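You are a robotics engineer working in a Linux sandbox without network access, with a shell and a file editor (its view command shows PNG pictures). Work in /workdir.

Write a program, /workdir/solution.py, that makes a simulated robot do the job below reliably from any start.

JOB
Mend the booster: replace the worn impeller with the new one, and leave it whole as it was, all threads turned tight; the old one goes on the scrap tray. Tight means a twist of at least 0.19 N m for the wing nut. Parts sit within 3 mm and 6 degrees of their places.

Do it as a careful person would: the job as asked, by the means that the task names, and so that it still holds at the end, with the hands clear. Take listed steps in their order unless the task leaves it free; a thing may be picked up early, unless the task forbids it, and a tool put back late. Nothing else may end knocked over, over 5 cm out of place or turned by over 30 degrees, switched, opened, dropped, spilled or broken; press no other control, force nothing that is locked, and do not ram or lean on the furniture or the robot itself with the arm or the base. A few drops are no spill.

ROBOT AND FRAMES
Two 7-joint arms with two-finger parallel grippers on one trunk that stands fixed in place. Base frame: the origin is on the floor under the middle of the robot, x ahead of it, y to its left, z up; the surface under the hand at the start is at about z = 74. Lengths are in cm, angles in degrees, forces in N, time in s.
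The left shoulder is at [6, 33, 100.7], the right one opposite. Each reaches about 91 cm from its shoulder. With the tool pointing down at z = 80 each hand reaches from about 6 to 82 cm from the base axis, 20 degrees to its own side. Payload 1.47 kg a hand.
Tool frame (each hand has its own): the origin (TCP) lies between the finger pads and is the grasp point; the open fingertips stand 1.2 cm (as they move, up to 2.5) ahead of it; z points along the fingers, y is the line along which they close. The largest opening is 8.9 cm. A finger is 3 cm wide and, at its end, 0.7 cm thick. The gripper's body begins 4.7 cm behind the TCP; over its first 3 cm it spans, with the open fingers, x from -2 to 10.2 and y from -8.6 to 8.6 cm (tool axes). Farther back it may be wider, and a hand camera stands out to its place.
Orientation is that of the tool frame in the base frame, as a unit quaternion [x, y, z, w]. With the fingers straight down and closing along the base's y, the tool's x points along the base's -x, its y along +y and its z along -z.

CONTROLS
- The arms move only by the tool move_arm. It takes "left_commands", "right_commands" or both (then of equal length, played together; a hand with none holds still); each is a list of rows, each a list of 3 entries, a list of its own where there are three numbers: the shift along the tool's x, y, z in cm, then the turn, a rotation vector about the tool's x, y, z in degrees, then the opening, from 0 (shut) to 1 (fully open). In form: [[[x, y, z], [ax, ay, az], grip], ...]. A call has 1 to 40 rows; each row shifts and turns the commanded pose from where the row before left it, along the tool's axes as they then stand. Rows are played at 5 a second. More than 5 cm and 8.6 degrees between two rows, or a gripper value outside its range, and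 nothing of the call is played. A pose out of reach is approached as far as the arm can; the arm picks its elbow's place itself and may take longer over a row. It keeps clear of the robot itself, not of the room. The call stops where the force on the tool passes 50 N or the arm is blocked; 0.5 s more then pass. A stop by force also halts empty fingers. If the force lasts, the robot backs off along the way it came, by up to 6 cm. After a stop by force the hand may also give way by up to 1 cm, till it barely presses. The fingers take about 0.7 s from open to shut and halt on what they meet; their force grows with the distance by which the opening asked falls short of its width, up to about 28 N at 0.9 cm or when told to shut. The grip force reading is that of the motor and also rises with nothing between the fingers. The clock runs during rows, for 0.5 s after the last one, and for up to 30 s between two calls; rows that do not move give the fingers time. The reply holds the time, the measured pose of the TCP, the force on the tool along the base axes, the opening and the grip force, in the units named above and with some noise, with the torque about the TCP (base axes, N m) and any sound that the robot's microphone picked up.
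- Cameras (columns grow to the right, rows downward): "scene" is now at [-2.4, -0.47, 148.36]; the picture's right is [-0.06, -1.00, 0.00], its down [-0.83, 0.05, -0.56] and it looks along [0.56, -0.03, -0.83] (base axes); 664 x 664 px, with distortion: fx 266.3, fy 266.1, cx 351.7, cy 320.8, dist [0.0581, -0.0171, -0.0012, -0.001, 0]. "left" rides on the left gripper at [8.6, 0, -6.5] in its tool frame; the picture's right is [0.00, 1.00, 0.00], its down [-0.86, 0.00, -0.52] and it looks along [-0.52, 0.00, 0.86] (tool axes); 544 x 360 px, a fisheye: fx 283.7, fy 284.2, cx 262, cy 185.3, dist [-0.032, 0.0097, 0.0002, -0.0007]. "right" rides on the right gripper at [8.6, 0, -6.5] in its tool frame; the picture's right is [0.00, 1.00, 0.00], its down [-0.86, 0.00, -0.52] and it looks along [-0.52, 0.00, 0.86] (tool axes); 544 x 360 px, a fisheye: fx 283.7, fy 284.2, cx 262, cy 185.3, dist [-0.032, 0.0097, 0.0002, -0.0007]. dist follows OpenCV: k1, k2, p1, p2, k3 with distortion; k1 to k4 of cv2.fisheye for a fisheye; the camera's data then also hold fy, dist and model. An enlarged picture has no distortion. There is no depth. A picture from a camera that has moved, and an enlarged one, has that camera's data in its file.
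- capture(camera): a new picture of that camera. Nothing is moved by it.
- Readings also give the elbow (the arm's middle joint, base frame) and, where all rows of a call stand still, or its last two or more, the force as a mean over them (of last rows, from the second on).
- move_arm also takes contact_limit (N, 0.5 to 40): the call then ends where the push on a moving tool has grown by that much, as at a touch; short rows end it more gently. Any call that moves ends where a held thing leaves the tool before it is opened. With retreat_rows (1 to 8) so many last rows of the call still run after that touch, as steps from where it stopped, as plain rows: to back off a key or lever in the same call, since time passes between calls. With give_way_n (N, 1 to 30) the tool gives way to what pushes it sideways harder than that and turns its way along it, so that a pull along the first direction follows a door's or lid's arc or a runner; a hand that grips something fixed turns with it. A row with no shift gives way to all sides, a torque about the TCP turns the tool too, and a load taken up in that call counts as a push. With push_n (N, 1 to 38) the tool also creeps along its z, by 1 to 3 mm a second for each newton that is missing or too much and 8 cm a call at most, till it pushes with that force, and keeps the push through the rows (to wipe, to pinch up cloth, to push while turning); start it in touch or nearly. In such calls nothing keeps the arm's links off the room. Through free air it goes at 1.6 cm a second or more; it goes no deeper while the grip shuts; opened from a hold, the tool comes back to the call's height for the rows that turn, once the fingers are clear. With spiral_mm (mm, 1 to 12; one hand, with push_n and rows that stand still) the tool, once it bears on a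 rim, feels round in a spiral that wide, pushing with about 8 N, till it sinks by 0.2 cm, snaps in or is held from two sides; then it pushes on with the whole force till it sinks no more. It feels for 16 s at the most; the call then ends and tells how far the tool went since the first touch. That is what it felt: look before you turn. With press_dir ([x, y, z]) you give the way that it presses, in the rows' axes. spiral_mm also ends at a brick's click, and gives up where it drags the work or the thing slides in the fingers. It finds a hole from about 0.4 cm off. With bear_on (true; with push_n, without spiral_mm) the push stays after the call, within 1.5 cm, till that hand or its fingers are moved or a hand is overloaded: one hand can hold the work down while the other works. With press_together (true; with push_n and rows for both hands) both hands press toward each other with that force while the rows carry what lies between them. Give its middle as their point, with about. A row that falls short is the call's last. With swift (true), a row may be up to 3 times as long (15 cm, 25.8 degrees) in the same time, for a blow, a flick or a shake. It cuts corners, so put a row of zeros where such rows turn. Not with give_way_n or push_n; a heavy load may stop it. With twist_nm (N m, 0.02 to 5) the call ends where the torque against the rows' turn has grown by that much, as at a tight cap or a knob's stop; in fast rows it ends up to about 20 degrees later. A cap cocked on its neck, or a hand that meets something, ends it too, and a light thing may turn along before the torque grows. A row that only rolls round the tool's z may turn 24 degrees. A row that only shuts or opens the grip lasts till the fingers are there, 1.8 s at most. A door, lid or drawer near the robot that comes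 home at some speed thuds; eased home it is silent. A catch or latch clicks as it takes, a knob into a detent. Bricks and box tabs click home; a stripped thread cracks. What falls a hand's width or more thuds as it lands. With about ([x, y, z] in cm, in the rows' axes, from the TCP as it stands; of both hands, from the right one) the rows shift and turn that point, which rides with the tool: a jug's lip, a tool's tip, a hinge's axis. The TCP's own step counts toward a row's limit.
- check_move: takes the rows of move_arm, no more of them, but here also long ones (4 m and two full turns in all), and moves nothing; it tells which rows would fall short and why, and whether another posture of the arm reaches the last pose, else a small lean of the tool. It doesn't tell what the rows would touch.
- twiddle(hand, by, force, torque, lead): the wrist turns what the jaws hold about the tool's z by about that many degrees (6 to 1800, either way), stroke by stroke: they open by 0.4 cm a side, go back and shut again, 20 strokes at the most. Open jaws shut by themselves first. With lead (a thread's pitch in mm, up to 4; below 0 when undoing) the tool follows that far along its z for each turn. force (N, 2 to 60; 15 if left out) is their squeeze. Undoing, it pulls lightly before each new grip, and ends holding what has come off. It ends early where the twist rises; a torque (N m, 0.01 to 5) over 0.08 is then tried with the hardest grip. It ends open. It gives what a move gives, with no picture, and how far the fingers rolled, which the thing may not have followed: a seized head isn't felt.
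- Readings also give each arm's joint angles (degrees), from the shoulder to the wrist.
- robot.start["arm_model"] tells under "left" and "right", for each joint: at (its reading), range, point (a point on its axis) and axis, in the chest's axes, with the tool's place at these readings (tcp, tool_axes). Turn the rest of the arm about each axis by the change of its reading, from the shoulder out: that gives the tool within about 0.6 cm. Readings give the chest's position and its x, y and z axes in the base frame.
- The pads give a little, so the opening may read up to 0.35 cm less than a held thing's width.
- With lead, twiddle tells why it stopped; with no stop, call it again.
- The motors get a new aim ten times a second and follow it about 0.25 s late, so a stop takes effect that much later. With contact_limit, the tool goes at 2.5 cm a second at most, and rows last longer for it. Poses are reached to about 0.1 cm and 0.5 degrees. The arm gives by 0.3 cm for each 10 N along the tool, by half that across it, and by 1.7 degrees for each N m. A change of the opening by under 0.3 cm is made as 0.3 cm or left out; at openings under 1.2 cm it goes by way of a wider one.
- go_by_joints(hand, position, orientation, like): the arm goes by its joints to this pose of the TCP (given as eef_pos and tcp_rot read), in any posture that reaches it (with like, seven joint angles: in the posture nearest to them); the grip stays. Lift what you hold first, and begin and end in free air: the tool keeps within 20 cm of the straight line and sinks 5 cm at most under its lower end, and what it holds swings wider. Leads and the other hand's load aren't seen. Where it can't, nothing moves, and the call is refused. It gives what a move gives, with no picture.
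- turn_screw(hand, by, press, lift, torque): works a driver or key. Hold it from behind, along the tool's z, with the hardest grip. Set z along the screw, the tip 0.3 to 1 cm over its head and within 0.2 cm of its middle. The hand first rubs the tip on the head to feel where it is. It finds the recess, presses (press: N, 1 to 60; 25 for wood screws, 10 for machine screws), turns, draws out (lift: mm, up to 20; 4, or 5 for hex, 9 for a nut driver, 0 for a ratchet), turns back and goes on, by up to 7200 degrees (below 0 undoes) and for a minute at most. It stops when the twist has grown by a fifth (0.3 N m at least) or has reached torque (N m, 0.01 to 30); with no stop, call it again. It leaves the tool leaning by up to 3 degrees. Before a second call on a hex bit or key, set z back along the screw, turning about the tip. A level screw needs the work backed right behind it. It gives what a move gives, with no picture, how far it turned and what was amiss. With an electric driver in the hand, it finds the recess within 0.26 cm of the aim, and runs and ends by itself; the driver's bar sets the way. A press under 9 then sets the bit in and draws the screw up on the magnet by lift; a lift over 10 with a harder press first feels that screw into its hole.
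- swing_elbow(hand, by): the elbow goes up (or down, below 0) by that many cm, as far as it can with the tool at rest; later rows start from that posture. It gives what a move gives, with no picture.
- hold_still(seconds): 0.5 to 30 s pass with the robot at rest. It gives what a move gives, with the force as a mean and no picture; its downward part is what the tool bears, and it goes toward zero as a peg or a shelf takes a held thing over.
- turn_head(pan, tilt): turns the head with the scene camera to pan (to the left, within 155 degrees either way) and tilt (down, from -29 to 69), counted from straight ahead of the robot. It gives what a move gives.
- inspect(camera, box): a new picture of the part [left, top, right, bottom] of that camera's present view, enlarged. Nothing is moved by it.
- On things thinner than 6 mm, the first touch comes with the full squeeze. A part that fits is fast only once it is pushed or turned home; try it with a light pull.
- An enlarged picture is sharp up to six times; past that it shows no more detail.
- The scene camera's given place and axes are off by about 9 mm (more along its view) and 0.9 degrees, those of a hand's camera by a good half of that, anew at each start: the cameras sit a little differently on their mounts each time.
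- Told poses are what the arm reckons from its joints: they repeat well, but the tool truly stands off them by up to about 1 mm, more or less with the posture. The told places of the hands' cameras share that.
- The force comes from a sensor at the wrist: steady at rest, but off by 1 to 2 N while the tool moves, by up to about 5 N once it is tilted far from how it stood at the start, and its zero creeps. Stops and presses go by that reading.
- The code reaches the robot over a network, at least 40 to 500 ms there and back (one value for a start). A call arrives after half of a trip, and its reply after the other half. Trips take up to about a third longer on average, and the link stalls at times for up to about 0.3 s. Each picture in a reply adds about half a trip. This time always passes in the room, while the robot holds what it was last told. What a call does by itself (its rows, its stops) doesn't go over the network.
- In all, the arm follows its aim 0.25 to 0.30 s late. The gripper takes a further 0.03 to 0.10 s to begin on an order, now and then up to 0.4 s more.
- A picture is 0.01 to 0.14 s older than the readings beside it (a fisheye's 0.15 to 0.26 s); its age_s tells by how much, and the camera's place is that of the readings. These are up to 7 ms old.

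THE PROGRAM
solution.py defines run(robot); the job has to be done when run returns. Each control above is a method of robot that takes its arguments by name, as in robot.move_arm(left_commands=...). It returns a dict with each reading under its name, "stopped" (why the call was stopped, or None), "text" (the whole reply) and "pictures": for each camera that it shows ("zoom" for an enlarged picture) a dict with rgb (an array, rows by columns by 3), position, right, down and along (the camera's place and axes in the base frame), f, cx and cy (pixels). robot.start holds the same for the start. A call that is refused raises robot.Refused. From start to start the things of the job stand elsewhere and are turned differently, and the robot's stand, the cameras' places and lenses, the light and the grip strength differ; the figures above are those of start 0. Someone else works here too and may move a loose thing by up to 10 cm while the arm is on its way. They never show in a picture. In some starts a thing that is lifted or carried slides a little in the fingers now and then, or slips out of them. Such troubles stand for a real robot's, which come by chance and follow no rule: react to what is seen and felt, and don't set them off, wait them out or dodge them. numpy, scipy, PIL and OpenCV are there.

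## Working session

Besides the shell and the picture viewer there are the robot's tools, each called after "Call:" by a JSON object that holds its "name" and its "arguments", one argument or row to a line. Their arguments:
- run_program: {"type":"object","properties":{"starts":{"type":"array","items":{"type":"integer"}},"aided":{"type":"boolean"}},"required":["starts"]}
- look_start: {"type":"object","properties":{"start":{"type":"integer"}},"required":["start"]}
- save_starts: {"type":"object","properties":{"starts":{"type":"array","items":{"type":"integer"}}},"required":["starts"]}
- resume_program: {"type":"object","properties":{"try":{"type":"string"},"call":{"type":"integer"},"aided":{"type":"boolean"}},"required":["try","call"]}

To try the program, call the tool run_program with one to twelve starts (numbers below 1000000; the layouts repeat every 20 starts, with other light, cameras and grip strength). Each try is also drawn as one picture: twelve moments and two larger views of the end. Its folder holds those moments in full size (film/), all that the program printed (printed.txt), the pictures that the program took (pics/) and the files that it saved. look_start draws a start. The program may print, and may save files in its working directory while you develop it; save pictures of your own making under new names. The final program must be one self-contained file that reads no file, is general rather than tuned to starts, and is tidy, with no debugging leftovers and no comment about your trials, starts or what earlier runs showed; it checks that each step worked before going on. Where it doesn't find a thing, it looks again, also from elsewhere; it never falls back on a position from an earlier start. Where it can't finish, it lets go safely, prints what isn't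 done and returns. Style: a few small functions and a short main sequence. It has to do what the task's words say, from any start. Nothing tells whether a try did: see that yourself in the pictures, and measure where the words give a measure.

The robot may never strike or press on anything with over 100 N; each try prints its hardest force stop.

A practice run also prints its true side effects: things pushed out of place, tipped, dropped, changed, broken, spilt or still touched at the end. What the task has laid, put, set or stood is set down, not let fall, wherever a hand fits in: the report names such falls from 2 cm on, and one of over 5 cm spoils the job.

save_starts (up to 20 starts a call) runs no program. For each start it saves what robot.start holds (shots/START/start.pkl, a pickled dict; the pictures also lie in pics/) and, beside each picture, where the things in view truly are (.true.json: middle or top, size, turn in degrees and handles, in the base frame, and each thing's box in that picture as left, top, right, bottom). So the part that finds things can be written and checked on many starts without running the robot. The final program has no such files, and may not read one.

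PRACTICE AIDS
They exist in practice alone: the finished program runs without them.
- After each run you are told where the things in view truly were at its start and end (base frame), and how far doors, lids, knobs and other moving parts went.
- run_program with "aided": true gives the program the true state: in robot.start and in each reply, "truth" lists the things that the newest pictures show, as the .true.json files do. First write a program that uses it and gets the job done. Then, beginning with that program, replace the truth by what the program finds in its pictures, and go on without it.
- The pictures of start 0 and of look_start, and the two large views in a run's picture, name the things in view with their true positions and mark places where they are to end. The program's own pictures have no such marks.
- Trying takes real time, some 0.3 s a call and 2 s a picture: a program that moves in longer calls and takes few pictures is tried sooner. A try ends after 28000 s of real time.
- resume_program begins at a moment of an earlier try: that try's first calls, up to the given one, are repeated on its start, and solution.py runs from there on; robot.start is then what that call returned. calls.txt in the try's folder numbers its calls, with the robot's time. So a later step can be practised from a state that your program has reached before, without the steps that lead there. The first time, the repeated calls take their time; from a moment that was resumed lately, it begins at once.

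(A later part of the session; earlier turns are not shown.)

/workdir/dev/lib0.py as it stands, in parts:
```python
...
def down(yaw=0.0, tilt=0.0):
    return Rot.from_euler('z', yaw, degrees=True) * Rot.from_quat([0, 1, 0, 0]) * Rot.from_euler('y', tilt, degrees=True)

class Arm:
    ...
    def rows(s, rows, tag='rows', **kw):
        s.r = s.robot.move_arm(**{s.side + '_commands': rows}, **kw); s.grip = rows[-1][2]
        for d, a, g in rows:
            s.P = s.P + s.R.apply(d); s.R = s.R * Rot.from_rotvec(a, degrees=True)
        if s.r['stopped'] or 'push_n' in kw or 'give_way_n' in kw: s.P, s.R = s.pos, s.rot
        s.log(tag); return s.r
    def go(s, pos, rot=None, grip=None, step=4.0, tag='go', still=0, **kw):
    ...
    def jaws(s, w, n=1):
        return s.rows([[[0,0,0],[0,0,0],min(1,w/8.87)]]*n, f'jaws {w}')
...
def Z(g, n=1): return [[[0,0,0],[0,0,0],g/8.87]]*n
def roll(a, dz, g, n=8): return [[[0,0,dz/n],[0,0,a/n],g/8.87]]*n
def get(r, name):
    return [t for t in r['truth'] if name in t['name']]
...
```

```bash
cd /workdir; R=$(ls -d runs/* | tail -1); head -75 $R/printed.txt | sed -E 's/go->\[[^]]*\]://; s/ T \[[^]]*\] w/ w/; s/gf .* J7 [-0-9.]+//' | cut -c1-190; tail -1 $R/calls.txt
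```

```text
[418.5] picked: pos [44.67, -45.94, 101.06] e [-0.03, 0.06, 0.06] yaw -156.2 F [-0.1, 0.3, -0.6] w 1.99  []
[421.1]  pos [47.22, -15.67, 101.03] e [0.05, 0.06, 0.03] yaw -160.1 F [0.2, -0.4, -1.2] w 1.99  []
[423.1]  pos [47.17, -15.71, 93.24] e [0.0, 0.02, 0.04] yaw -160.0 F [0.32, 0.3, -0.93] w 1.99  []
    T new impeller [47.3, -15.7, 90.9] -70.0 0 [89.7, 92.2]
[425.9]  pos [47.15, -15.7, 92.41] e [-0.02, 0.03, 0.01] yaw -160.0 F [-0.16, 0.01, -1.02] w 1.99  []
    T new impeller [47.3, -15.7, 90.1] -70.0 0 [88.9, 91.3]
[427.7]  pos [47.08, -15.75, 92.07] e [-0.09, -0.02, 0.07] yaw -160.0 F [-1.16, -0.86, 0.91] w 1.99  []
    T new impeller [47.2, -15.7, 89.8] -70.0 0 [88.6, 91.0]
[429.6]  pos [47.13, -15.75, 91.91] e [-0.04, -0.02, 0.41] yaw -160.1 F [-4.58, -3.65, 7.98] w 1.99  []
    T new impeller [47.2, -15.7, 89.6] -70.0 0 [88.4, 90.8]
[431.4]  pos [47.13, -15.75, 91.69] e [-0.04, -0.02, 0.49] yaw -160.1 F [-5.45, -2.62, 10.34] w 1.99  []
    T new impeller [47.2, -15.7, 89.4] -70.0 0 [88.2, 90.6]
[433.2]  pos [47.14, -15.74, 91.69] e [-0.03, -0.01, 0.69] yaw -160.1 F [-7.8, -4.69, 14.96] w 1.99  []
    T new impeller [47.2, -15.7, 89.4] -70.0 0 [88.2, 90.6]
[434.8]  pos [47.14, -15.73, 91.51] e [-0.03, 0.0, 0.71] yaw -160.1 F [-7.48, -3.65, 14.92] w 1.99  []
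    T new impeller [47.2, -15.7, 89.2] -70.0 1 [88.0, 90.4]
[436.5]  pos [47.18, -15.72, 91.46] e [0.01, 0.01, 0.86] yaw -160.1 F [-9.18, -4.5, 18.8] w 1.99  []
    T new impeller [47.2, -15.7, 89.2] -70.0 2 [87.9, 90.5]
[438.1]  pos [47.17, -15.73, 91.33] e [0.0, 0.0, 0.93] yaw -160.1 F [-10.38, -5.22, 20.64] w 1.99  []
    T new impeller [47.2, -15.7, 89.1] -70.0 2 [87.7, 90.4]
[439.9]  pos [47.16, -15.73, 91.17] e [-0.01, 0.0, 0.97] yaw -160.1 F [-10.68, -5.01, 21.19] w 1.99  []
    T new impeller [47.2, -15.7, 88.9] -70.0 2 [87.6, 90.2]
[441.4]  pos [47.18, -15.74, 91.0] e [0.01, -0.01, 1.0] yaw -160.1 F [-10.58, -4.8, 21.42] w 1.99  []
    T new impeller [47.2, -15.7, 88.7] -70.0 2 [87.4, 90.1]
[443.2]  pos [47.16, -15.74, 90.77] e [-0.01, -0.01, 0.97] yaw -160.1 F [-11.0, -4.78, 21.63] w 1.99  []
    T new impeller [47.2, -15.7, 88.5] -70.0 2 [87.2, 89.8]
[444.7]  pos [47.16, -15.71, 90.54] e [-0.01, 0.02, 0.94] yaw -160.1 F [-11.04, -4.92, 20.94] w 1.99  []
    T new impeller [47.2, -15.7, 88.3] -70.0 1 [87.0, 89.6]
[446.3]  pos [47.16, -15.71, 90.53] e [-0.01, 0.02, -0.01] yaw -160.0 F [0.34, 0.26, -1.67] w 1.99  []
[447.9]  pos [47.16, -15.71, 90.53] e [-0.01, 0.02, -0.15] yaw -160.0 F [1.51, 0.98, -5.72] w 1.99  []
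[449.4]  pos [47.16, -15.71, 90.53] e [-0.01, 0.02, 0.3] yaw -160.0 F [-3.73, -1.36, 3.59] w 1.99  []
[451.0]  pos [47.16, -15.71, 90.53] e [-0.01, 0.02, 0.0] yaw -160.0 F [-0.92, -0.1, -0.41] w 1.99  []
[452.4] jaws 2.8: pos [47.16, -15.71, 90.53] e [-0.01, 0.02, 0.0] yaw -160.0 F [-0.14, 0.13, 0.15] w 2.76  []
    T new impeller [47.2, -15.7, 88.3] -70.0 1 [87.0, 89.6]
[464.7] picked: pos [49.96, 4.94, 101.02] e [-0.04, -0.06, 0.02] yaw -160.1 F [-0.1, 0.8, 0.1] w 3.6  []
[467.0]  pos [47.15, -15.76, 101.02] e [-0.02, -0.03, 0.02] yaw -160.0 F [-0.4, -0.3, 0.2] w 3.6  []
[468.6]  pos [47.18, -15.77, 92.51] e [0.01, -0.04, 0.01] yaw -160.1 F [-0.7, 0.1, 0.1] w 3.6  []
[470.8]  pos [47.15, -15.75, 91.82] e [-0.02, -0.02, 0.02] yaw -160.0 F [-0.34, 0.12, -0.31] w 3.6  []
    T diffuser [47.1, -15.8, 89.5] -70.0 1 [88.3, 90.7]
[472.5]  pos [47.16, -15.72, 91.55] e [-0.01, 0.01, 0.05] yaw -160.0 F [-0.37, -0.1, 0.08] w 3.6  []
    T diffuser [47.2, -15.7, 89.3] -70.0 1 [88.1, 90.5]
[474.1]  pos [47.23, -15.68, 91.46] e [0.06, 0.05, 0.16] yaw -160.1 F [-0.55, 0.24, 3.22] w 3.6  []
    T diffuser [47.2, -15.7, 89.2] -70.0 1 [88.0, 90.4]
[475.9]  pos [47.19, -15.69, 91.35] e [0.02, 0.04, 0.25] yaw -160.1 F [-1.59, -0.3, 5.58] w 3.6  []
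    T diffuser [47.2, -15.7, 89.1] -70.0 1 [87.9, 90.2]
[477.4]  pos [47.23, -15.67, 91.35] e [0.06, 0.06, 0.45] yaw -160.1 F [-3.29, -1.33, 10.15] w 3.6  []
    T diffuser [47.2, -15.7, 89.1] -70.0 1 [87.9, 90.2]
[479.0]  pos [47.12, -15.75, 91.35] e [-0.05, -0.02, 0.0] yaw -160.1 F [0.21, 0.34, 1.05] w 3.6  []
[480.4] jaws 4.4: pos [47.12, -15.74, 91.35] e [-0.05, -0.01, 0.0] yaw -160.1 F [0.1, 0.48, 0.46] w 4.41  []
[492.6] picked: pos [35.99, 3.12, 101.1] e [-0.01, 0.0, 0.1] yaw -160.1 F [-0.5, 0.1, -4.1] w 3.18  []
[494.8]  pos [47.13, -15.7, 101.09] e [-0.04, 0.03, 0.09] yaw -160.0 F [-0.7, 0.8, -3.9] w 3.18  []
[496.2]  pos [47.17, -15.74, 96.4] e [0.0, -0.01, 0.1] yaw -160.1 F [-0.3, -0.2, -3.4] w 3.18  []
[498.3]  pos [47.17, -15.73, 95.56] e [0.0, 0.0, 0.06] yaw -160.1 F [-0.32, 0.02, -4.0] w 3.18  []
    T casing cover [47.1, -15.8, 92.6] -70.0 0 [90.3, 94.9]
[500.3]  pos [47.15, -15.77, 95.06] e [-0.02, -0.04, 0.06] yaw -160.1 F [-0.66, 0.07, -4.11] w 3.18  []
    T casing cover [47.1, -15.8, 92.1] -70.0 0 [89.7, 94.4]
[502.5]  pos [47.18, -15.74, 94.28] e [0.01, -0.01, 0.08] yaw -160.1 F [-0.3, 0.09, -3.96] w 3.18  []
    T casing cover [47.2, -15.8, 91.3] -70.0 0 [89.0, 93.6]
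[504.3]  pos [47.17, -15.75, 93.98] e [0.0, -0.02, 0.08] yaw -160.1 F [-0.34, 0.26, -3.88] w 3.18  []
    T casing cover [47.1, -15.8, 91.0] -70.0 0 [88.7, 93.3]
[506.1]  pos [47.19, -15.72, 93.85] e [0.02, 0.01, 0.15] yaw -160.1 F [-0.93, 0.09, -1.59] w 3.18  []
    T casing cover [47.2, -15.8, 90.8] -70.0 0 [88.5, 93.2]
[507.6]  pos [47.2, -15.71, 93.83] e [0.03, 0.02, 0.33] yaw -160.1 F [-0.94, -0.17, 2.53] w 3.18  []
    T casing cover [47.2, -15.8, 90.8] -70.0 0 [88.5, 93.2]
[509.4]  pos [47.2, -15.71, 93.82] e [0.03, 0.02, 0.52] yaw -160.1 F [-0.7, -1.03, 7.62] w 3.18  []
    T casing cover [47.2, -15.7, 90.8] -70.0 0 [88.5, 93.1]
[511.0]  pos [47.18, -15.73, 93.85] e [0.01, 0.0, 0.03] yaw -160.1 F [-0.19, 0.18, -3.26] w 3.18  []
[512.4] jaws 4.4: pos [47.21, -15.71, 93.93] e [0.04, 0.02, 0.11] yaw -160.1 F [-0.23, 0.18, -0.61] w 4.38  []
[525.5] picked: pos [32.93, -27.88, 101.1] e [-0.07, 0.12, 0.1] yaw -60.0 F [-0.3, 0.1, 0.1] w 0.38  []
[528.9]  pos [45.05, -9.49, 101.1] e [0.14, 0.04, 0.1] yaw -150.3 F [0.2, -0.1, 0.1] w 0.38  []
[532.2]  pos [44.86, -9.48, 95.04] e [-0.05, 0.05, 0.04] yaw 120.1 F [0.0, 0.0, 0.0] w 0.38  []
[534.2]  pos [44.93, -9.47, 94.49] e [0.02, 0.06, 0.09] yaw 119.7 F [-0.19, 0.5, 0.25] w 0.38  []
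    T wing nut [44.8, -9.4, 91.6] -150.0 1 [90.5, 92.6]
    T wing nut [33.0, -35.0, 75.0] 30.0 0 [74.0, 76.1]
[536.0]  pos [44.92, -9.46, 94.27] e [0.01, 0.07, 0.07] yaw 119.7 F [-0.3, -0.17, 0.36] w 0.38  []
244 539.8 s inspect
```

```bash
cd /workdir
cat > dev/e9.py <<'EOF'
def run(robot):
    A = Arm(robot, 'right'); A.grip=0
    log=A.log
    def lg(tag):
        r=A.r; t=get(r,'nut')[0]; p=get(r,'pump')[0]
        print(tag, r['right_eef_pos'], f"yaw {A.yaw:.1f}", r.get('right_mean force',r['right_force']), r['right_ft_torque'], A.width, '|', t['centre'], t['yaw'], t['tilt'], t['foot_top_z'], p['yaw'], r['stopped'], [v for k,v in r.items() if 'sound' in k or 'heard' in k])
    A.log=lg
    A.rows(roll(-180,0.05,0)+Z(0,2),'back')
    A.rows(roll(180,0.0625,0)+Z(0,2),'fw')
    A.rows(roll(0,-0.3,0,1)+Z(0,3), 'pull'); A.rows(roll(0,0.2,0,1)+Z(0,2),'ret')
    for k in range(16):
        A.rows(Z(4.6)+roll(-180,0,4.6)+Z(0), 'regrip')
        A.rows(roll(180,0.0625,0,12)+Z(0,2), f'stroke {k}', twist_nm=0.08)
        if A.r['stopped']: break
    for k in range(25):
        A.rows(roll(2,0,0,1)+Z(0,2), 'tight')
        if abs(A.r['right_ft_torque'][2])>0.9: break
    A.rows(Z(3), 'open')
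EOF
cat dev/lib0.py dev/e9.py > solution.py
```

```text
(no output)
```

Call:
{"name": "resume_program", "arguments": {
  "try": "009_start1",
  "call": 244,
  "aided": true
}}

```text
start 1: the program ran to its end; ended at 718 s after 62 calls; force stops 0; side effects: none; picture: runs/010_start1/film.png
truly, at the start (base frame, cm): booster pump middle [47.3, -15.7, 82.2], turned -70.0 degrees; new impeller middle [44.7, -46.0, 75.6], turned -66.0 degrees; casing cover middle [47.1, -15.7, 90.8], turned -70.0 degrees; wing nut middle [44.9, -9.5, 90.3], turned -70.0 degrees; wing nut middle [49.4, -21.9, 90.3], turned -70.0 degrees; scrap tray middle [41.5, 19.4, 75.1], turned 126.0 degrees
truly, at the end (base frame, cm): booster pump middle [51.2, -7.1, 80.5], turned 105.0 degrees; new impeller middle [45.5, -6.3, 81.6], turned 105.0 degrees; diffuser middle [44.6, -6.2, 81.7], turned 105.0 degrees; casing cover middle [42.8, -6.1, 82.0], turned 105.0 degrees; wing nut middle [43.4, -8.8, 88.1], turned 65.0 degrees; wing nut middle [33.0, -35.0, 75.0], turned 30.0 degrees; worn impeller middle [41.5, 19.3, 75.6], turned -70.0 degrees; scrap tray middle [41.5, 19.4, 75.1], turned 126.0 degrees; pump leaflet middle [78.9, -20.3, 87.3], turned -90.0 degrees; spares tray middle [44.7, -46.0, 74.7], turned -66.0 degrees
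.0 80 [86.4, 89.8] 105.0 None []
tight [44.92, -9.53, 92.03] yaw 100.7 [-0.36, 0.01, 0.72] [0.01, -0.05, -0.01] 0.0 | [43.4, -8.8, 88.1] 65.0 80 [86.4, 89.8] 105.0 None []
tight [44.92, -9.53, 92.03] yaw 98.4 [-0.71, -0.3, 0.56] [0.05, -0.1, 0.01] 0.0 | [43.4, -8.8, 88.1] 65.0 80 [86.4, 89.8] 105.0 None []
tight [44.92, -9.53, 92.03] yaw 96.6 [-0.82, -0.46, 0.66] [0.05, -0.13, 0.0] 0.0 | [43.4, -8.8, 88.1] 65.0 80 [86.4, 89.8] 105.0 None []
tight [44.92, -9.53, 92.03] yaw 94.8 [-0.21, -0.41, 0.34] [0.06, -0.04, 0.0] 0.0 | [43.4, -8.8, 88.1] 65.0 80 [86.4, 89.8] 105.0 None []
tight [44.92, -9.53, 92.03] yaw 92.6 [-0.45, -0.2, 0.17] [0.03, -0.07, 0.0] 0.0 | [43.4, -8.8, 88.1] 65.0 80 [86.4, 89.8] 105.0 None []
tight [44.92, -9.53, 92.03] yaw 90.5 [-0.39, -0.14, 0.4] [0.0, -0.06, 0.0] 0.0 | [43.4, -8.8, 88.1] 65.0 80 [86.4, 89.8] 105.0 None []
tight [44.92, -9.53, 92.03] yaw 88.7 [-0.48, -0.23, 0.63] [0.04, -0.07, 0.0] 0.0 | [43.4, -8.8, 88.1] 65.0 80 [86.4, 89.8] 105.0 None []
tight [44.93, -9.53, 92.03] yaw 86.4 [-0.35, 0.09, 0.67] [0.0, -0.06, 0.0] 0.0 | [43.4, -8.8, 88.1] 65.0 80 [86.4, 89.8] 105.0 None []
tight [44.93, -9.53, 92.03] yaw 84.6 [-0.14, -0.16, 0.77] [0.03, -0.03, 0.0] 0.0 | [43.4, -8.8, 88.1] 65.0 80 [86.4, 89.8] 105.0 None []
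tight [44.93, -9.53, 92.03] yaw 82.6 [-0.21, -0.29, 0.38] [0.02, -0.04, 0.0] 0.0 | [43.4, -8.8, 88.1] 65.0 80 [86.4, 89.8] 105.0 None []
tight [44.93, -9.53, 92.03] yaw 80.6 [-0.46, 0.08, 0.74] [-0.03, -0.06, -0.02] 0.0 | [43.4, -8.8, 88.1] 65.0 80 [86.4, 89.8] 105.0 None []
tight [44.93, -9.54, 92.03] yaw 78.6 [-0.5, -0.31, 0.58] [0.05, -0.08, -0.01] 0.0 | [43.4, -8.8, 88.1] 65.0 80 [86.4, 89.8] 105.0 None []
tight [44.93, -9.54, 92.03] yaw 76.7 [-0.32, -0.32, 0.56] [0.05, -0.05, -0.01] 0.0 | [43.4, -8.8, 88.1] 65.0 80 [86.4, 89.8] 105.0 None []
tight [44.93, -9.54, 92.03] yaw 74.6 [-0.13, 0.15, 0.44] [-0.02, -0.02, -0.01] 0.0 | [43.4, -8.8, 88.1] 65.0 80 [86.4, 89.8] 105.0 None []
tight [44.93, -9.54, 92.03] yaw 72.8 [-0.12, -0.12, 0.43] [0.03, -0.02, 0.0] 0.0 | [43.4, -8.8, 88.1] 65.0 80 [86.4, 89.8] 105.0 None []
tight [44.93, -9.54, 92.03] yaw 70.5 [-0.3, -0.07, 0.37] [0.0, -0.05, -0.01] 0.0 | [43.4, -8.8, 88.1] 65.0 80 [86.4, 89.8] 105.0 None []
tight [44.93, -9.54, 92.03] yaw 68.6 [-0.58, 0.06, 0.2] [0.01, -0.1, 0.0] 0.0 | [43.4, -8.8, 88.1] 65.0 80 [86.4, 89.8] 105.0 None []
open [44.93, -9.54, 92.03] yaw 68.6 [-0.56, 0.05, 0.2] [-0.02, -0.07, -0.01] 3.01 | [43.4, -8.8, 88.1] 65.0 80 [86.4, 89.8] 105.0 None []
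```

```bash
cd /workdir; R=$(ls -d runs/* | tail -1); grep -v regrip $R/printed.txt | head -32 | cut -c1-200; tail -1 $R/calls.txt
```

```text
back [44.91, -9.51, 93.91] yaw -61.3 [-0.4, -0.4, 0.3] [0.05, -0.05, -0.01] 0.0 | [43.4, -8.7, 88.1] 65.0 80 [86.4, 89.9] 106.0 stopped in row 9 (right hand): the held thing left the tool; the command
fw [44.95, -9.52, 93.86] yaw 118.6 [-0.27, 0.59, 0.58] [-0.06, -0.06, 0.0] 0.0 | [43.4, -8.8, 88.1] 65.0 80 [86.4, 89.8] 105.0 None []
pull [44.93, -9.54, 94.12] yaw 118.7 [-0.66, 0.18, 0.57] [-0.02, -0.1, 0.0] 0.0 | [43.4, -8.8, 88.1] 65.0 80 [86.4, 89.8] 105.0 None []
ret [44.92, -9.54, 93.89] yaw 118.7 [-0.37, 0.28, 0.58] [-0.03, -0.04, 0.0] 0.0 | [43.4, -8.8, 88.1] 65.0 80 [86.4, 89.8] 105.0 None []
stroke 0 [44.89, -9.51, 93.85] yaw 118.2 [-0.39, 0.42, 0.43] [-0.05, -0.06, -0.01] 0.0 | [43.4, -8.8, 88.1] 65.0 80 [86.4, 89.8] 105.0 None []
stroke 1 [44.92, -9.51, 93.7] yaw 118.8 [-0.29, 0.11, 0.6] [-0.03, -0.05, 0.0] 0.0 | [43.4, -8.8, 88.1] 65.0 80 [86.4, 89.8] 105.0 None []
stroke 2 [44.92, -9.48, 93.59] yaw 118.7 [-0.44, 0.27, 0.5] [-0.03, -0.09, 0.0] 0.0 | [43.4, -8.8, 88.1] 65.0 80 [86.4, 89.8] 105.0 None []
stroke 3 [44.95, -9.49, 93.46] yaw 118.5 [-0.24, 0.15, 0.46] [-0.03, -0.05, 0.0] 0.0 | [43.4, -8.8, 88.1] 65.0 80 [86.4, 89.8] 105.0 None []
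stroke 4 [44.91, -9.48, 93.34] yaw 118.7 [-0.24, -0.12, 0.54] [0.01, -0.03, 0.0] 0.0 | [43.4, -8.8, 88.1] 65.0 80 [86.4, 89.8] 105.0 None []
stroke 5 [44.91, -9.52, 93.25] yaw 118.7 [-0.15, 0.06, 0.18] [-0.02, -0.01, 0.0] 0.0 | [43.4, -8.8, 88.1] 65.0 80 [86.4, 89.8] 105.0 None []
stroke 6 [44.9, -9.52, 93.12] yaw 118.6 [-0.33, 0.15, 0.42] [-0.04, -0.05, -0.01] 0.0 | [43.4, -8.8, 88.1] 65.0 80 [86.4, 89.8] 105.0 None []
stroke 7 [44.93, -9.53, 92.97] yaw 118.4 [-0.34, 0.12, 0.46] [-0.02, -0.03, -0.01] 0.0 | [43.4, -8.8, 88.1] 65.0 80 [86.4, 89.8] 105.0 None []
stroke 8 [44.95, -9.48, 92.8] yaw 118.7 [-0.22, -0.17, 0.24] [0.03, -0.04, 0.0] 0.0 | [43.4, -8.8, 88.1] 65.0 80 [86.4, 89.8] 105.0 None []
stroke 9 [44.93, -9.49, 92.74] yaw 118.6 [-0.14, -0.04, 0.52] [-0.01, -0.03, 0.0] 0.0 | [43.4, -8.8, 88.1] 65.0 80 [86.4, 89.8] 105.0 None []
stroke 10 [44.9, -9.48, 92.66] yaw 118.5 [-0.56, 0.31, 0.0] [-0.06, -0.11, 0.0] 0.0 | [43.4, -8.8, 88.1] 65.0 80 [86.4, 89.8] 105.0 None []
stroke 11 [44.91, -9.48, 92.55] yaw 118.4 [-0.62, -0.01, 0.41] [-0.02, -0.12, 0.0] 0.0 | [43.4, -8.8, 88.1] 65.0 80 [86.4, 89.8] 105.0 None []
stroke 12 [44.9, -9.48, 92.39] yaw 118.7 [-0.42, -0.24, 0.34] [0.05, -0.07, 0.0] 0.0 | [43.4, -8.8, 88.1] 65.0 80 [86.4, 89.8] 105.0 None []
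stroke 13 [44.88, -9.45, 92.26] yaw 118.5 [-0.34, 0.12, -0.13] [-0.02, -0.06, 0.0] 0.0 | [43.4, -8.8, 88.1] 65.0 80 [86.4, 89.8] 105.0 None []
stroke 14 [44.88, -9.45, 92.12] yaw 118.7 [-0.67, -0.27, 0.56] [0.01, -0.1, 0.0] 0.0 | [43.4, -8.8, 88.1] 65.0 80 [86.4, 89.8] 105.0 None []
stroke 15 [44.9, -9.51, 92.03] yaw 118.4 [-0.62, 0.05, 0.48] [0.02, -0.09, -0.02] 0.0 | [43.4, -8.8, 88.1] 65.0 80 [86.4, 89.8] 105.0 None []
tight [44.91, -9.52, 92.04] yaw 116.7 [-0.61, -0.28, 0.36] [0.05, -0.09, -0.02] 0.0 | [43.4, -8.8, 88.1] 65.0 80 [86.4, 89.8] 105.0 None []
tight [44.91, -9.52, 92.04] yaw 114.7 [-0.44, -0.18, 0.43] [0.02, -0.07, 0.0] 0.0 | [43.4, -8.8, 88.1] 65.0 80 [86.4, 89.8] 105.0 None []
tight [44.91, -9.52, 92.04] yaw 112.4 [-0.68, 0.14, 0.53] [-0.01, -0.1, -0.01] 0.0 | [43.4, -8.8, 88.1] 65.0 80 [86.4, 89.8] 105.0 None []
tight [44.91, -9.52, 92.04] yaw 110.5 [-0.4, 0.45, 0.48] [-0.08, -0.07, 0.0] 0.0 | [43.4, -8.8, 88.1] 65.0 80 [86.4, 89.8] 105.0 None []
tight [44.91, -9.52, 92.04] yaw 108.6 [-0.47, 0.2, 0.4] [-0.03, -0.06, 0.01] 0.0 | [43.4, -8.8, 88.1] 65.0 80 [86.4, 89.8] 105.0 None []
tight [44.91, -9.52, 92.04] yaw 106.5 [-0.77, 0.08, 0.57] [-0.01, -0.12, 0.01] 0.0 | [43.4, -8.8, 88.1] 65.0 80 [86.4, 89.8] 105.0 None []
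tight [44.92, -9.52, 92.04] yaw 104.7 [-0.56, -0.26, 0.6] [0.03, -0.1, 0.0] 0.0 | [43.4, -8.8, 88.1] 65.0 80 [86.4, 89.8] 105.0 None []
tight [44.92, -9.52, 92.04] yaw 102.7 [-0.64, -0.13, 0.35] [0.02, -0.08, 0.0] 0.0 | [43.4, -8.8, 88.1] 65.0 80 [86.4, 89.8] 105.0 None []
tight [44.92, -9.53, 92.03] yaw 100.7 [-0.36, 0.01, 0.72] [0.01, -0.05, -0.01] 0.0 | [43.4, -8.8, 88.1] 65.0 80 [86.4, 89.8] 105.0 None []
tight [44.92, -9.53, 92.03] yaw 98.4 [-0.71, -0.3, 0.56] [0.05, -0.1, 0.01] 0.0 | [43.4, -8.8, 88.1] 65.0 80 [86.4, 89.8] 105.0 None []
tight [44.92, -9.53, 92.03] yaw 96.6 [-0.82, -0.46, 0.66] [0.05, -0.13, 0.0] 0.0 | [43.4, -8.8, 88.1] 65.0 80 [86.4, 89.8] 105.0 None []
tight [44.92, -9.53, 92.03] yaw 94.8 [-0.21, -0.41, 0.34] [0.06, -0.04, 0.0] 0.0 | [43.4, -8.8, 88.1] 65.0 80 [86.4, 89.8] 105.0 None []
306 717.4 s move_arm
```

View /workdir/runs/010_start1/film.png

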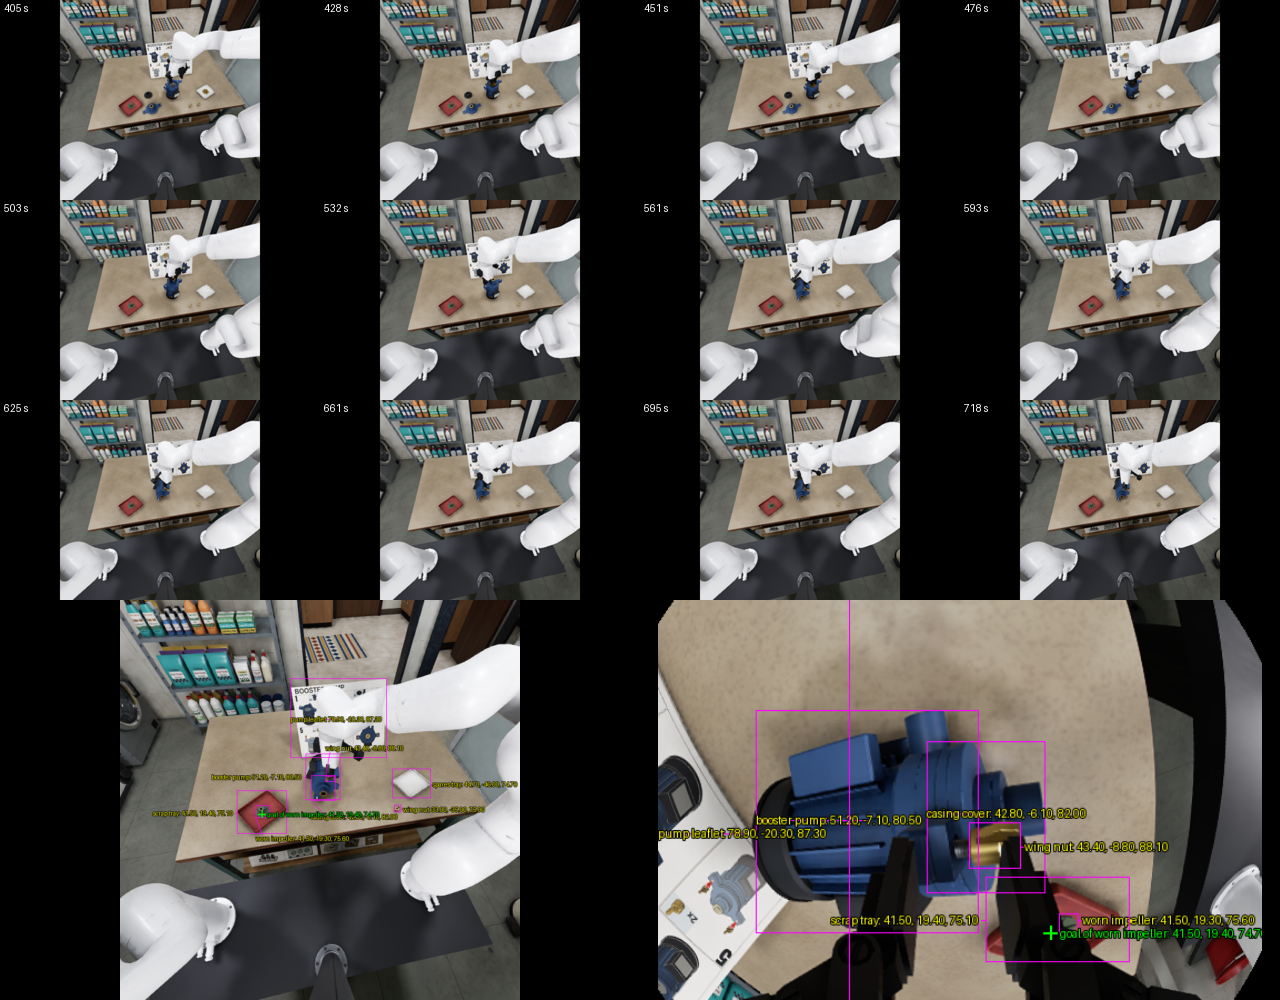

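```bash
cd /workdir; cat > dev/lg.py <<'EOF'
def mklog(A):
    def lg(tag):
        r=A.r; t=get(r,'nut')[0]; p=get(r,'pump')[0]
        print(tag, r['right_eef_pos'], f"{A.yaw:.1f}", r.get('right_mean force',r['right_force']), r['right_ft_torque'], A.width, '|', t['centre'], t['yaw'], t['tilt'], t['foot_top_z'][0], '|', p['centre'], p['yaw'], p['tilt'], (r['stopped'] or '')[:70], [v for k,v in r.items() if 'sound' in k or 'heard' in k] or '')
    A.log=lg
EOF
cat > dev/e9.py <<'EOF'
def run(robot):
    A = Arm(robot, 'right'); A.grip=0; mklog(A)
    A.log('start')
    for k in range(12):
        A.rows(roll(-4,0.0,0,2)+Z(0,2),'back')
EOF
cat dev/lib0.py dev/lg.py dev/e9.py > solution.py
```

```text
(no output)
```

Call:
{"name": "resume_program", "arguments": {
  "try": "009_start1",
  "call": 244,
  "aided": true
}}

```text
start 1: the program ran to its end; ended at 562 s after 12 calls; force stops 0; side effects: bp nut0 is still touched; picture: runs/011_start1/film.png
truly, at the start (base frame, cm): booster pump middle [47.3, -15.7, 82.2], turned -70.0 degrees; new impeller middle [44.7, -46.0, 75.6], turned -66.0 degrees; casing cover middle [47.1, -15.7, 90.8], turned -70.0 degrees; wing nut middle [44.9, -9.5, 90.3], turned -70.0 degrees; wing nut middle [49.4, -21.9, 90.3], turned -70.0 degrees; scrap tray middle [41.5, 19.4, 75.1], turned 126.0 degrees
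truly, at the end (base frame, cm): booster pump middle [51.2, -14.2, 83.0], turned -24.0 degrees; new impeller middle [51.1, -13.2, 89.0], turned -24.0 degrees; diffuser middle [51.1, -13.0, 89.8], turned -24.0 degrees; casing cover middle [51.1, -12.6, 91.5], turned -24.0 degrees; wing nut middle [45.1, -10.0, 91.2], turned -104.0 degrees; wing nut middle [33.0, -35.0, 75.0], turned 30.0 degrees; worn impeller middle [41.5, 19.3, 75.6], turned -70.0 degrees; scrap tray middle [41.5, 19.4, 75.1], turned 126.0 degrees; pump leaflet middle [78.9, -20.3, 87.3], turned -90.0 degrees; spares tray middle [44.7, -46.0, 74.7], turned -66.0 degrees
start [44.96, -9.55, 94.0] 119.6 [1.2, -2.1, 0.3] [-0.08, -0.08, -0.01] 0.38 | [44.9, -9.5, 91.1] -150.0 0 90.0 | [47.4, -15.7, 82.2] -70.0 0  
back [44.96, -9.54, 94.0] 122.5 [0.92, -2.2, 0.92] [-0.02, -0.04, -0.72] 0.49 | [44.9, -9.5, 91.1] -149.0 0 90.0 | [47.4, -15.7, 82.2] -70.0 0  
back [44.95, -9.53, 94.01] 126.3 [0.87, -2.4, 0.73] [-0.01, -0.02, -0.87] 0.66 | [44.9, -9.5, 91.1] -149.0 0 90.0 | [47.4, -15.7, 82.2] -70.0 0  
back [44.94, -9.51, 94.02] 130.2 [-1.66, -2.48, 2.11] [-0.13, -0.05, -0.93] 0.88 | [44.9, -9.5, 91.1] -149.0 0 90.0 | [47.4, -15.7, 82.2] -70.0 0  
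back [44.9, -9.5, 94.01] 133.8 [-2.24, -2.0, 1.74] [-0.13, -0.06, -0.98] 1.08 | [44.9, -9.5, 91.1] -149.0 0 90.0 | [47.4, -15.7, 82.2] -70.0 0  
back [44.89, -9.49, 94.02] 138.1 [-1.21, -0.08, 0.71] [-0.01, 0.02, -1.05] 1.33 | [44.9, -9.5, 91.1] -149.0 0 90.0 | [47.4, -15.7, 82.2] -70.0 0  
back [44.9, -9.52, 94.02] 141.7 [-0.9, -0.33, 0.93] [-0.02, 0.07, -1.13] 1.5 | [44.9, -9.5, 91.1] -149.0 0 90.0 | [47.4, -15.7, 82.2] -70.0 0  
back [44.95, -9.84, 94.01] 147.3 [-1.43, -7.32, 2.48] [-0.14, 0.11, -0.41] 0.45 | [45.0, -10.0, 91.1] -124.0 4 90.0 | [49.7, -15.1, 82.5] -44.0 4  
back [44.94, -9.89, 94.01] 150.6 [-1.72, -7.78, 2.95] [-0.23, -0.02, -0.54] 0.49 | [45.0, -10.0, 91.1] -120.0 5 90.0 | [50.0, -15.0, 82.6] -41.0 5  
back [44.94, -9.85, 94.01] 154.5 [-2.75, -7.73, 3.31] [-0.34, -0.19, -0.55] 0.49 | [45.0, -10.0, 91.1] -117.0 6 90.0 | [50.3, -14.8, 82.7] -38.0 6  
back [44.99, -9.86, 94.03] 158.8 [-1.69, -7.48, 3.83] [-0.38, -0.2, -0.53] 0.49 | [45.1, -10.0, 91.2] -113.0 8 90.0 | [50.6, -14.6, 82.8] -33.0 8  
back [45.0, -9.79, 94.04] 163.0 [-1.32, -7.11, 3.73] [-0.35, -0.35, -0.52] 0.53 | [45.1, -10.0, 91.2] -108.0 9 89.9 | [50.9, -14.4, 82.9] -29.0 9  
back [44.99, -9.78, 94.06] 167.0 [-0.86, -6.5, 4.21] [-0.36, -0.35, -0.46] 0.53 | [45.1, -10.0, 91.2] -104.0 11 89.9 | [51.2, -14.2, 83.0] -25.0 11
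```

```bash
cd /workdir
cat > dev/e9.py <<'EOF'
def run(robot):
    A = Arm(robot, 'right'); A.grip=0; mklog(A)
    A.rows(roll(60,0.02,0)+Z(0,2),'fw',twist_nm=0.15)
    A.rows(roll(0,-0.3,0,1)+Z(0,3), 'pull'); A.rows(roll(0,0.2,0,1)+Z(0,2),'ret')
    for k in range(14):
        A.rows(Z(4.6)+roll(-180,0,4.6)+Z(0), 'regrip')
        A.rows(roll(180,0.0625,0,12)+Z(0,2), f'stroke {k}', twist_nm=0.08)
        if A.r['stopped']: break
    for k in range(14):
        A.rows(roll(1.5,0,0,1)+Z(0,2), 'tight')
        if abs(A.r['right_ft_torque'][2])>0.75: break
    A.rows(Z(3), 'open')
EOF
cat dev/lib0.py dev/lg.py dev/e9.py > solution.py
```

```text
(no output)
```

Call:
{"name": "resume_program", "arguments": {
  "try": "009_start1",
  "call": 244,
  "aided": true
}}

```text
start 1: the program ran to its end; ended at 670 s after 42 calls; force stops 0; side effects: none; picture: runs/012_start1/film.png
truly, at the start (base frame, cm): booster pump middle [47.3, -15.7, 82.2], turned -70.0 degrees; new impeller middle [44.7, -46.0, 75.6], turned -66.0 degrees; casing cover middle [47.1, -15.7, 90.8], turned -70.0 degrees; wing nut middle [44.9, -9.5, 90.3], turned -70.0 degrees; wing nut middle [49.4, -21.9, 90.3], turned -70.0 degrees; scrap tray middle [41.5, 19.4, 75.1], turned 126.0 degrees
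truly, at the end (base frame, cm): booster pump middle [47.4, -15.6, 82.2], turned -70.0 degrees; new impeller middle [47.2, -15.7, 88.2], turned -70.0 degrees; diffuser middle [47.1, -15.6, 89.0], turned -71.0 degrees; casing cover middle [47.1, -15.6, 90.8], turned -71.0 degrees; wing nut middle [44.9, -9.5, 90.3], turned -152.0 degrees; wing nut middle [33.0, -35.0, 75.0], turned 30.0 degrees; worn impeller middle [41.5, 19.3, 75.6], turned -70.0 degrees; scrap tray middle [41.5, 19.4, 75.1], turned 126.0 degrees; pump leaflet middle [78.9, -20.3, 87.3], turned -90.0 degrees; spares tray middle [44.7, -46.0, 74.7], turned -66.0 degrees
8, -0.1, 0.1] [-0.04, -0.03, 0.0] 1.61 | [44.9, -9.5, 90.4] -31.0 0 89.3 | [47.4, -15.6, 82.2] -70.0 0  
stroke 11 [44.9, -9.46, 92.71] 118.9 [-0.4, 0.0, 0.4] [-0.05, -0.04, 0.03] 1.5 | [44.9, -9.5, 90.3] -132.0 0 89.3 | [47.4, -15.6, 82.2] -70.0 0 stopped in row 10 (right hand): the torque grew by the amount asked; t 
tight [44.9, -9.46, 92.71] 117.3 [-0.49, 0.0, 0.17] [-0.02, -0.09, 0.0] 1.5 | [44.9, -9.5, 90.3] -134.0 0 89.3 | [47.4, -15.6, 82.2] -70.0 0  
tight [44.9, -9.46, 92.71] 115.8 [-0.4, 0.25, -0.03] [-0.04, -0.08, 0.0] 1.5 | [44.9, -9.5, 90.3] -136.0 0 89.3 | [47.4, -15.6, 82.2] -70.0 0  
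tight [44.9, -9.46, 92.71] 114.5 [-0.41, 0.13, 0.26] [-0.01, -0.08, 0.01] 1.5 | [44.9, -9.5, 90.3] -137.0 0 89.3 | [47.4, -15.6, 82.2] -70.0 0  
tight [44.9, -9.46, 92.71] 113.0 [-0.41, -0.19, 0.53] [0.04, -0.06, -0.01] 1.5 | [44.9, -9.5, 90.3] -138.0 0 89.3 | [47.4, -15.6, 82.2] -70.0 0  
tight [44.9, -9.46, 92.71] 111.5 [-0.51, 0.23, 0.53] [-0.02, -0.08, -0.01] 1.5 | [44.9, -9.5, 90.3] -140.0 0 89.3 | [47.4, -15.6, 82.2] -70.0 0  
tight [44.91, -9.45, 92.71] 110.0 [-0.42, 0.1, 0.37] [-0.02, -0.07, 0.0] 1.5 | [44.9, -9.5, 90.3] -141.0 0 89.3 | [47.4, -15.6, 82.2] -70.0 0  
tight [44.91, -9.45, 92.71] 108.6 [-0.32, 0.02, 0.39] [-0.02, -0.09, 0.02] 1.5 | [44.9, -9.5, 90.3] -143.0 0 89.3 | [47.4, -15.6, 82.2] -70.0 0  
tight [44.91, -9.45, 92.71] 107.2 [-0.68, 0.08, 0.27] [-0.02, -0.12, 0.04] 1.5 | [44.9, -9.5, 90.3] -144.0 0 89.3 | [47.4, -15.6, 82.2] -70.0 0  
tight [44.91, -9.45, 92.71] 105.6 [-0.64, -0.06, 0.34] [-0.02, -0.17, 0.05] 1.5 | [44.9, -9.5, 90.3] -146.0 0 89.3 | [47.4, -15.6, 82.2] -70.0 0  
tight [44.91, -9.45, 92.71] 104.0 [-0.67, -0.05, 0.19] [-0.03, -0.1, 0.06] 1.5 | [44.9, -9.5, 90.3] -147.0 0 89.3 | [47.4, -15.6, 82.2] -70.0 0  
tight [44.91, -9.45, 92.71] 102.8 [-0.35, -0.06, 0.4] [-0.02, -0.08, 0.1] 1.5 | [44.9, -9.5, 90.3] -148.0 0 89.3 | [47.4, -15.6, 82.2] -70.0 0  
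tight [44.91, -9.45, 92.71] 101.3 [-0.2, -0.13, 0.25] [-0.02, -0.02, 0.15] 1.5 | [44.9, -9.5, 90.3] -150.0 0 89.3 | [47.4, -15.6, 82.2] -70.0 0  
tight [44.91, -9.45, 92.71] 100.0 [-0.26, -0.25, 0.04] [-0.03, -0.07, 0.2] 1.5 | [44.9, -9.5, 90.3] -151.0 0 89.3 | [47.4, -15.6, 82.2] -70.0 0  
tight [44.91, -9.45, 92.71] 98.2 [-0.42, -0.48, 0.28] [0.04, -0.05, 0.16] 1.5 | [44.9, -9.5, 90.3] -152.0 0 89.3 | [47.4, -15.6, 82.2] -70.0 0  
open [44.91, -9.45, 92.7] 98.1 [-0.55, -0.38, 0.21] [0.05, -0.08, 0.01] 3.01 | [44.9, -9.5, 90.3] -152.0 0 89.3 | [47.4, -15.6, 82.2] -70.0 0
```

```bash
cd /workdir; R=$(ls -d runs/* | tail -1); grep -v regrip $R/printed.txt | head -14 | cut -c1-125; tail -1 $R/calls.txt
```

```text
fw [44.87, -9.58, 93.99] 60.0 [-1.29, -3.07, 1.2] [0.03, -0.11, 0.01] 0.38 | [44.9, -9.5, 91.1] 150.0 0 90.0 | [47.4, -15.7, 
pull [44.87, -9.58, 93.99] 60.0 [0.62, -2.37, -6.27] [0.07, -0.12, -0.01] 0.38 | [44.9, -9.5, 91.1] 150.0 0 90.0 | [47.4, -15
ret [44.87, -9.57, 93.99] 60.0 [-1.14, -3.72, -2.68] [0.01, -0.07, -0.01] 0.38 | [44.9, -9.5, 91.1] 150.0 0 90.0 | [47.4, -15
stroke 0 [44.9, -9.54, 94.02] 59.8 [-2.66, -2.94, 3.03] [0.0, -0.1, 0.01] 0.38 | [44.9, -9.5, 91.0] -30.0 0 90.0 | [47.4, -15
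stroke 1 [44.89, -9.52, 93.91] 59.3 [-1.87, -2.46, 3.42] [-0.01, -0.06, 0.01] 0.38 | [44.9, -9.5, 90.9] 149.0 0 89.9 | [47.4,
stroke 2 [44.9, -9.51, 93.82] 59.5 [-0.73, -0.13, 3.14] [-0.05, 0.0, 0.01] 0.38 | [44.9, -9.5, 90.9] -30.0 0 89.8 | [47.4, -1
stroke 3 [44.89, -9.49, 93.65] 59.8 [-0.19, 0.07, 0.4] [0.0, -0.04, -0.01] 0.38 | [44.9, -9.5, 90.8] 150.0 0 89.8 | [47.4, -1
stroke 4 [44.9, -9.48, 93.54] 59.7 [-0.68, -0.33, 3.07] [-0.01, -0.03, 0.01] 0.38 | [44.9, -9.5, 90.7] -30.0 0 89.7 | [47.4, 
stroke 5 [44.9, -9.48, 93.44] 59.5 [-0.46, -0.26, 2.77] [-0.04, -0.01, 0.01] 0.38 | [44.9, -9.5, 90.7] 150.0 0 89.6 | [47.4, 
stroke 6 [44.88, -9.49, 93.33] 59.5 [-0.64, 0.02, 2.87] [-0.03, -0.01, 0.02] 0.38 | [44.9, -9.5, 90.6] -30.0 0 89.6 | [47.4, 
stroke 7 [44.88, -9.5, 93.3] 59.5 [-1.94, -0.95, 5.08] [0.0, -0.02, 0.02] 0.38 | [44.9, -9.5, 90.6] 149.0 0 89.5 | [47.4, -15
stroke 8 [44.88, -9.51, 93.25] 59.9 [-3.74, -3.1, 6.54] [-0.08, -0.04, 0.01] 0.38 | [44.9, -9.5, 90.5] -30.0 0 89.5 | [47.4, 
stroke 9 [44.83, -9.54, 93.17] 59.7 [-3.74, -3.23, 6.77] [-0.02, 0.01, 0.01] 0.38 | [44.9, -9.5, 90.4] 150.0 0 89.4 | [47.4, 
stroke 10 [44.88, -9.52, 93.14] 59.5 [-4.97, -3.83, 8.6] [-0.02, 0.03, 0.0] 0.38 | [44.9, -9.5, 90.4] -30.0 0 89.3 | [47.4, -
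286 669.5 s move_arm
```

```bash
cd /workdir; cat > dev/e9.py <<'EOF'
def run(robot):
    A = Arm(robot, 'right'); mklog(A)
    A.go([44.9,-9.47,93.25], down(118), still=2)
    A.jaws(0)
    for k in range(14):
        A.rows(roll(1,0,0,1)+Z(0,2), 'tight')
        if abs(A.r['right_ft_torque'][2])>0.75: break
    A.r=robot.hold_still(seconds=2); A.log('hold'); print(A.r['text'][-300:])
    A.rows(Z(3), 'open');  A.r=robot.hold_still(seconds=10); A.log('hold')
    A.jaws(0)
    for k in range(10):
        A.rows(roll(-2,0,0,1)+Z(0,2), 'undo')
EOF
cat dev/lib0.py dev/lg.py dev/e9.py > solution.py
```

```text
(no output)
```

Call:
{"name": "resume_program", "arguments": {
  "try": "012_start1",
  "call": 286,
  "aided": true
}}

```text
start 1: the program ran to its end; ended at 728 s after 30 calls; force stops 0; side effects: bp nut0 is still touched; picture: runs/013_start1/film.png
truly, at the start (base frame, cm): booster pump middle [47.3, -15.7, 82.2], turned -70.0 degrees; new impeller middle [44.7, -46.0, 75.6], turned -66.0 degrees; casing cover middle [47.1, -15.7, 90.8], turned -70.0 degrees; wing nut middle [44.9, -9.5, 90.3], turned -70.0 degrees; wing nut middle [49.4, -21.9, 90.3], turned -70.0 degrees; scrap tray middle [41.5, 19.4, 75.1], turned 126.0 degrees
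truly, at the end (base frame, cm): booster pump middle [47.4, -15.6, 82.2], turned -70.0 degrees; new impeller middle [47.2, -15.7, 88.2], turned -70.0 degrees; diffuser middle [47.1, -15.6, 89.0], turned -71.0 degrees; casing cover middle [47.1, -15.6, 90.8], turned -71.0 degrees; wing nut middle [44.9, -9.5, 90.3], turned -146.0 degrees; wing nut middle [33.0, -35.0, 75.0], turned 30.0 degrees; worn impeller middle [41.5, 19.3, 75.6], turned -70.0 degrees; scrap tray middle [41.5, 19.4, 75.1], turned 126.0 degrees; pump leaflet middle [78.9, -20.3, 87.3], turned -90.0 degrees; spares tray middle [44.7, -46.0, 74.7], turned -66.0 degrees
0  
tight [44.91, -9.44, 93.27] 104.7 [-0.51, -0.45, 0.51] [-0.09, -0.15, 0.37] 0.45 | [44.9, -9.5, 90.3] -165.0 0 89.3 | [47.4, -15.6, 82.2] -70.0 0  
hold [44.91, -9.44, 93.27] 104.4 [-0.5, -0.2, 0.49] [0.11, -0.08, 0.17] 0.38 | [44.9, -9.5, 90.3] -165.0 0 89.3 | [47.4, -15.6, 82.2] -70.0 0  
.11, -0.08, 0.17]
right_gripper_width: 0.38
right_grasp_force: 25.4
right_joint angles: [17.4, -0.8, 13.7, 123.7, 0.4, 56.9, 106.5]
right_elbow: [10.12, -30.4, 130.11]
chest position: [-0.02, -0.01, 100.68]
chest axes: [[1.0, 0.0, 0.0], [0.0, 1.0, 0.0], [0.0, 0.0, 1.0]]
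head pan, tilt: [-10.2, 55.8]
open [44.91, -9.45, 93.27] 103.9 [-0.64, -0.27, 0.39] [0.04, -0.12, -0.01] 3.01 | [44.9, -9.5, 90.3] -165.0 0 89.3 | [47.4, -15.6, 82.2] -70.0 0  
hold [44.91, -9.44, 93.27] 103.9 [-0.66, -0.34, 0.35] [0.07, -0.09, -0.01] 3.01 | [44.9, -9.5, 90.3] -165.0 0 89.3 | [47.4, -15.6, 82.2] -70.0 0  
jaws 0 [44.91, -9.44, 93.27] 104.2 [-0.62, -0.43, 0.39] [-0.01, -0.14, 0.11] 0.38 | [44.9, -9.5, 90.3] -166.0 0 89.3 | [47.4, -15.6, 82.2] -70.0 0  
undo [44.92, -9.45, 93.27] 105.2 [-0.84, 0.26, 0.33] [0.01, -0.1, -0.3] 0.38 | [44.9, -9.5, 90.3] -165.0 0 89.3 | [47.4, -15.6, 82.2] -70.0 0  
undo [44.91, -9.45, 93.27] 107.4 [-0.36, 0.3, 0.5] [-0.02, -0.05, -0.31] 0.45 | [44.9, -9.5, 90.3] -163.0 0 89.3 | [47.4, -15.6, 82.2] -70.0 0  
undo [44.91, -9.45, 93.27] 109.3 [-0.28, -0.03, 0.51] [-0.11, -0.08, -0.28] 0.38 | [44.9, -9.5, 90.3] -161.0 0 89.3 | [47.4, -15.6, 82.2] -70.0 0  
undo [44.91, -9.45, 93.27] 111.3 [-0.2, 0.08, 0.74] [0.0, -0.03, -0.32] 0.38 | [44.9, -9.5, 90.3] -159.0 0 89.3 | [47.4, -15.6, 82.2] -70.0 0  
undo [44.91, -9.45, 93.27] 113.5 [-0.44, -0.17, 0.38] [-0.03, -0.1, -0.2] 0.38 | [44.9, -9.5, 90.3] -157.0 0 89.3 | [47.4, -15.6, 82.2] -70.0 0  
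undo [44.91, -9.45, 93.27] 115.4 [-0.33, 0.34, 0.27] [-0.07, -0.04, -0.27] 0.38 | [44.9, -9.5, 90.3] -155.0 0 89.3 | [47.4, -15.6, 82.2] -70.0 0  
undo [44.91, -9.45, 93.27] 117.6 [-0.48, 0.38, 0.7] [-0.08, -0.09, -0.21] 0.38 | [44.9, -9.5, 90.3] -153.0 0 89.3 | [47.4, -15.6, 82.2] -70.0 0  
undo [44.91, -9.45, 93.27] 119.6 [-0.36, 0.17, 0.65] [-0.12, -0.08, -0.17] 0.38 | [44.9, -9.5, 90.3] -151.0 0 89.3 | [47.4, -15.6, 82.2] -70.0 0  
undo [44.91, -9.45, 93.27] 121.7 [-0.44, 0.14, 0.72] [-0.11, -0.11, -0.02] 0.38 | [44.9, -9.5, 90.3] -148.0 0 89.3 | [47.4, -15.6, 82.2] -70.0 0  
undo [44.91, -9.45, 93.27] 123.7 [-0.37, 0.12, 0.91] [-0.1, -0.11, -0.09] 0.38 | [44.9, -9.5, 90.3] -146.0 0 89.3 | [47.4, -15.6, 82.2] -70.0 0
```

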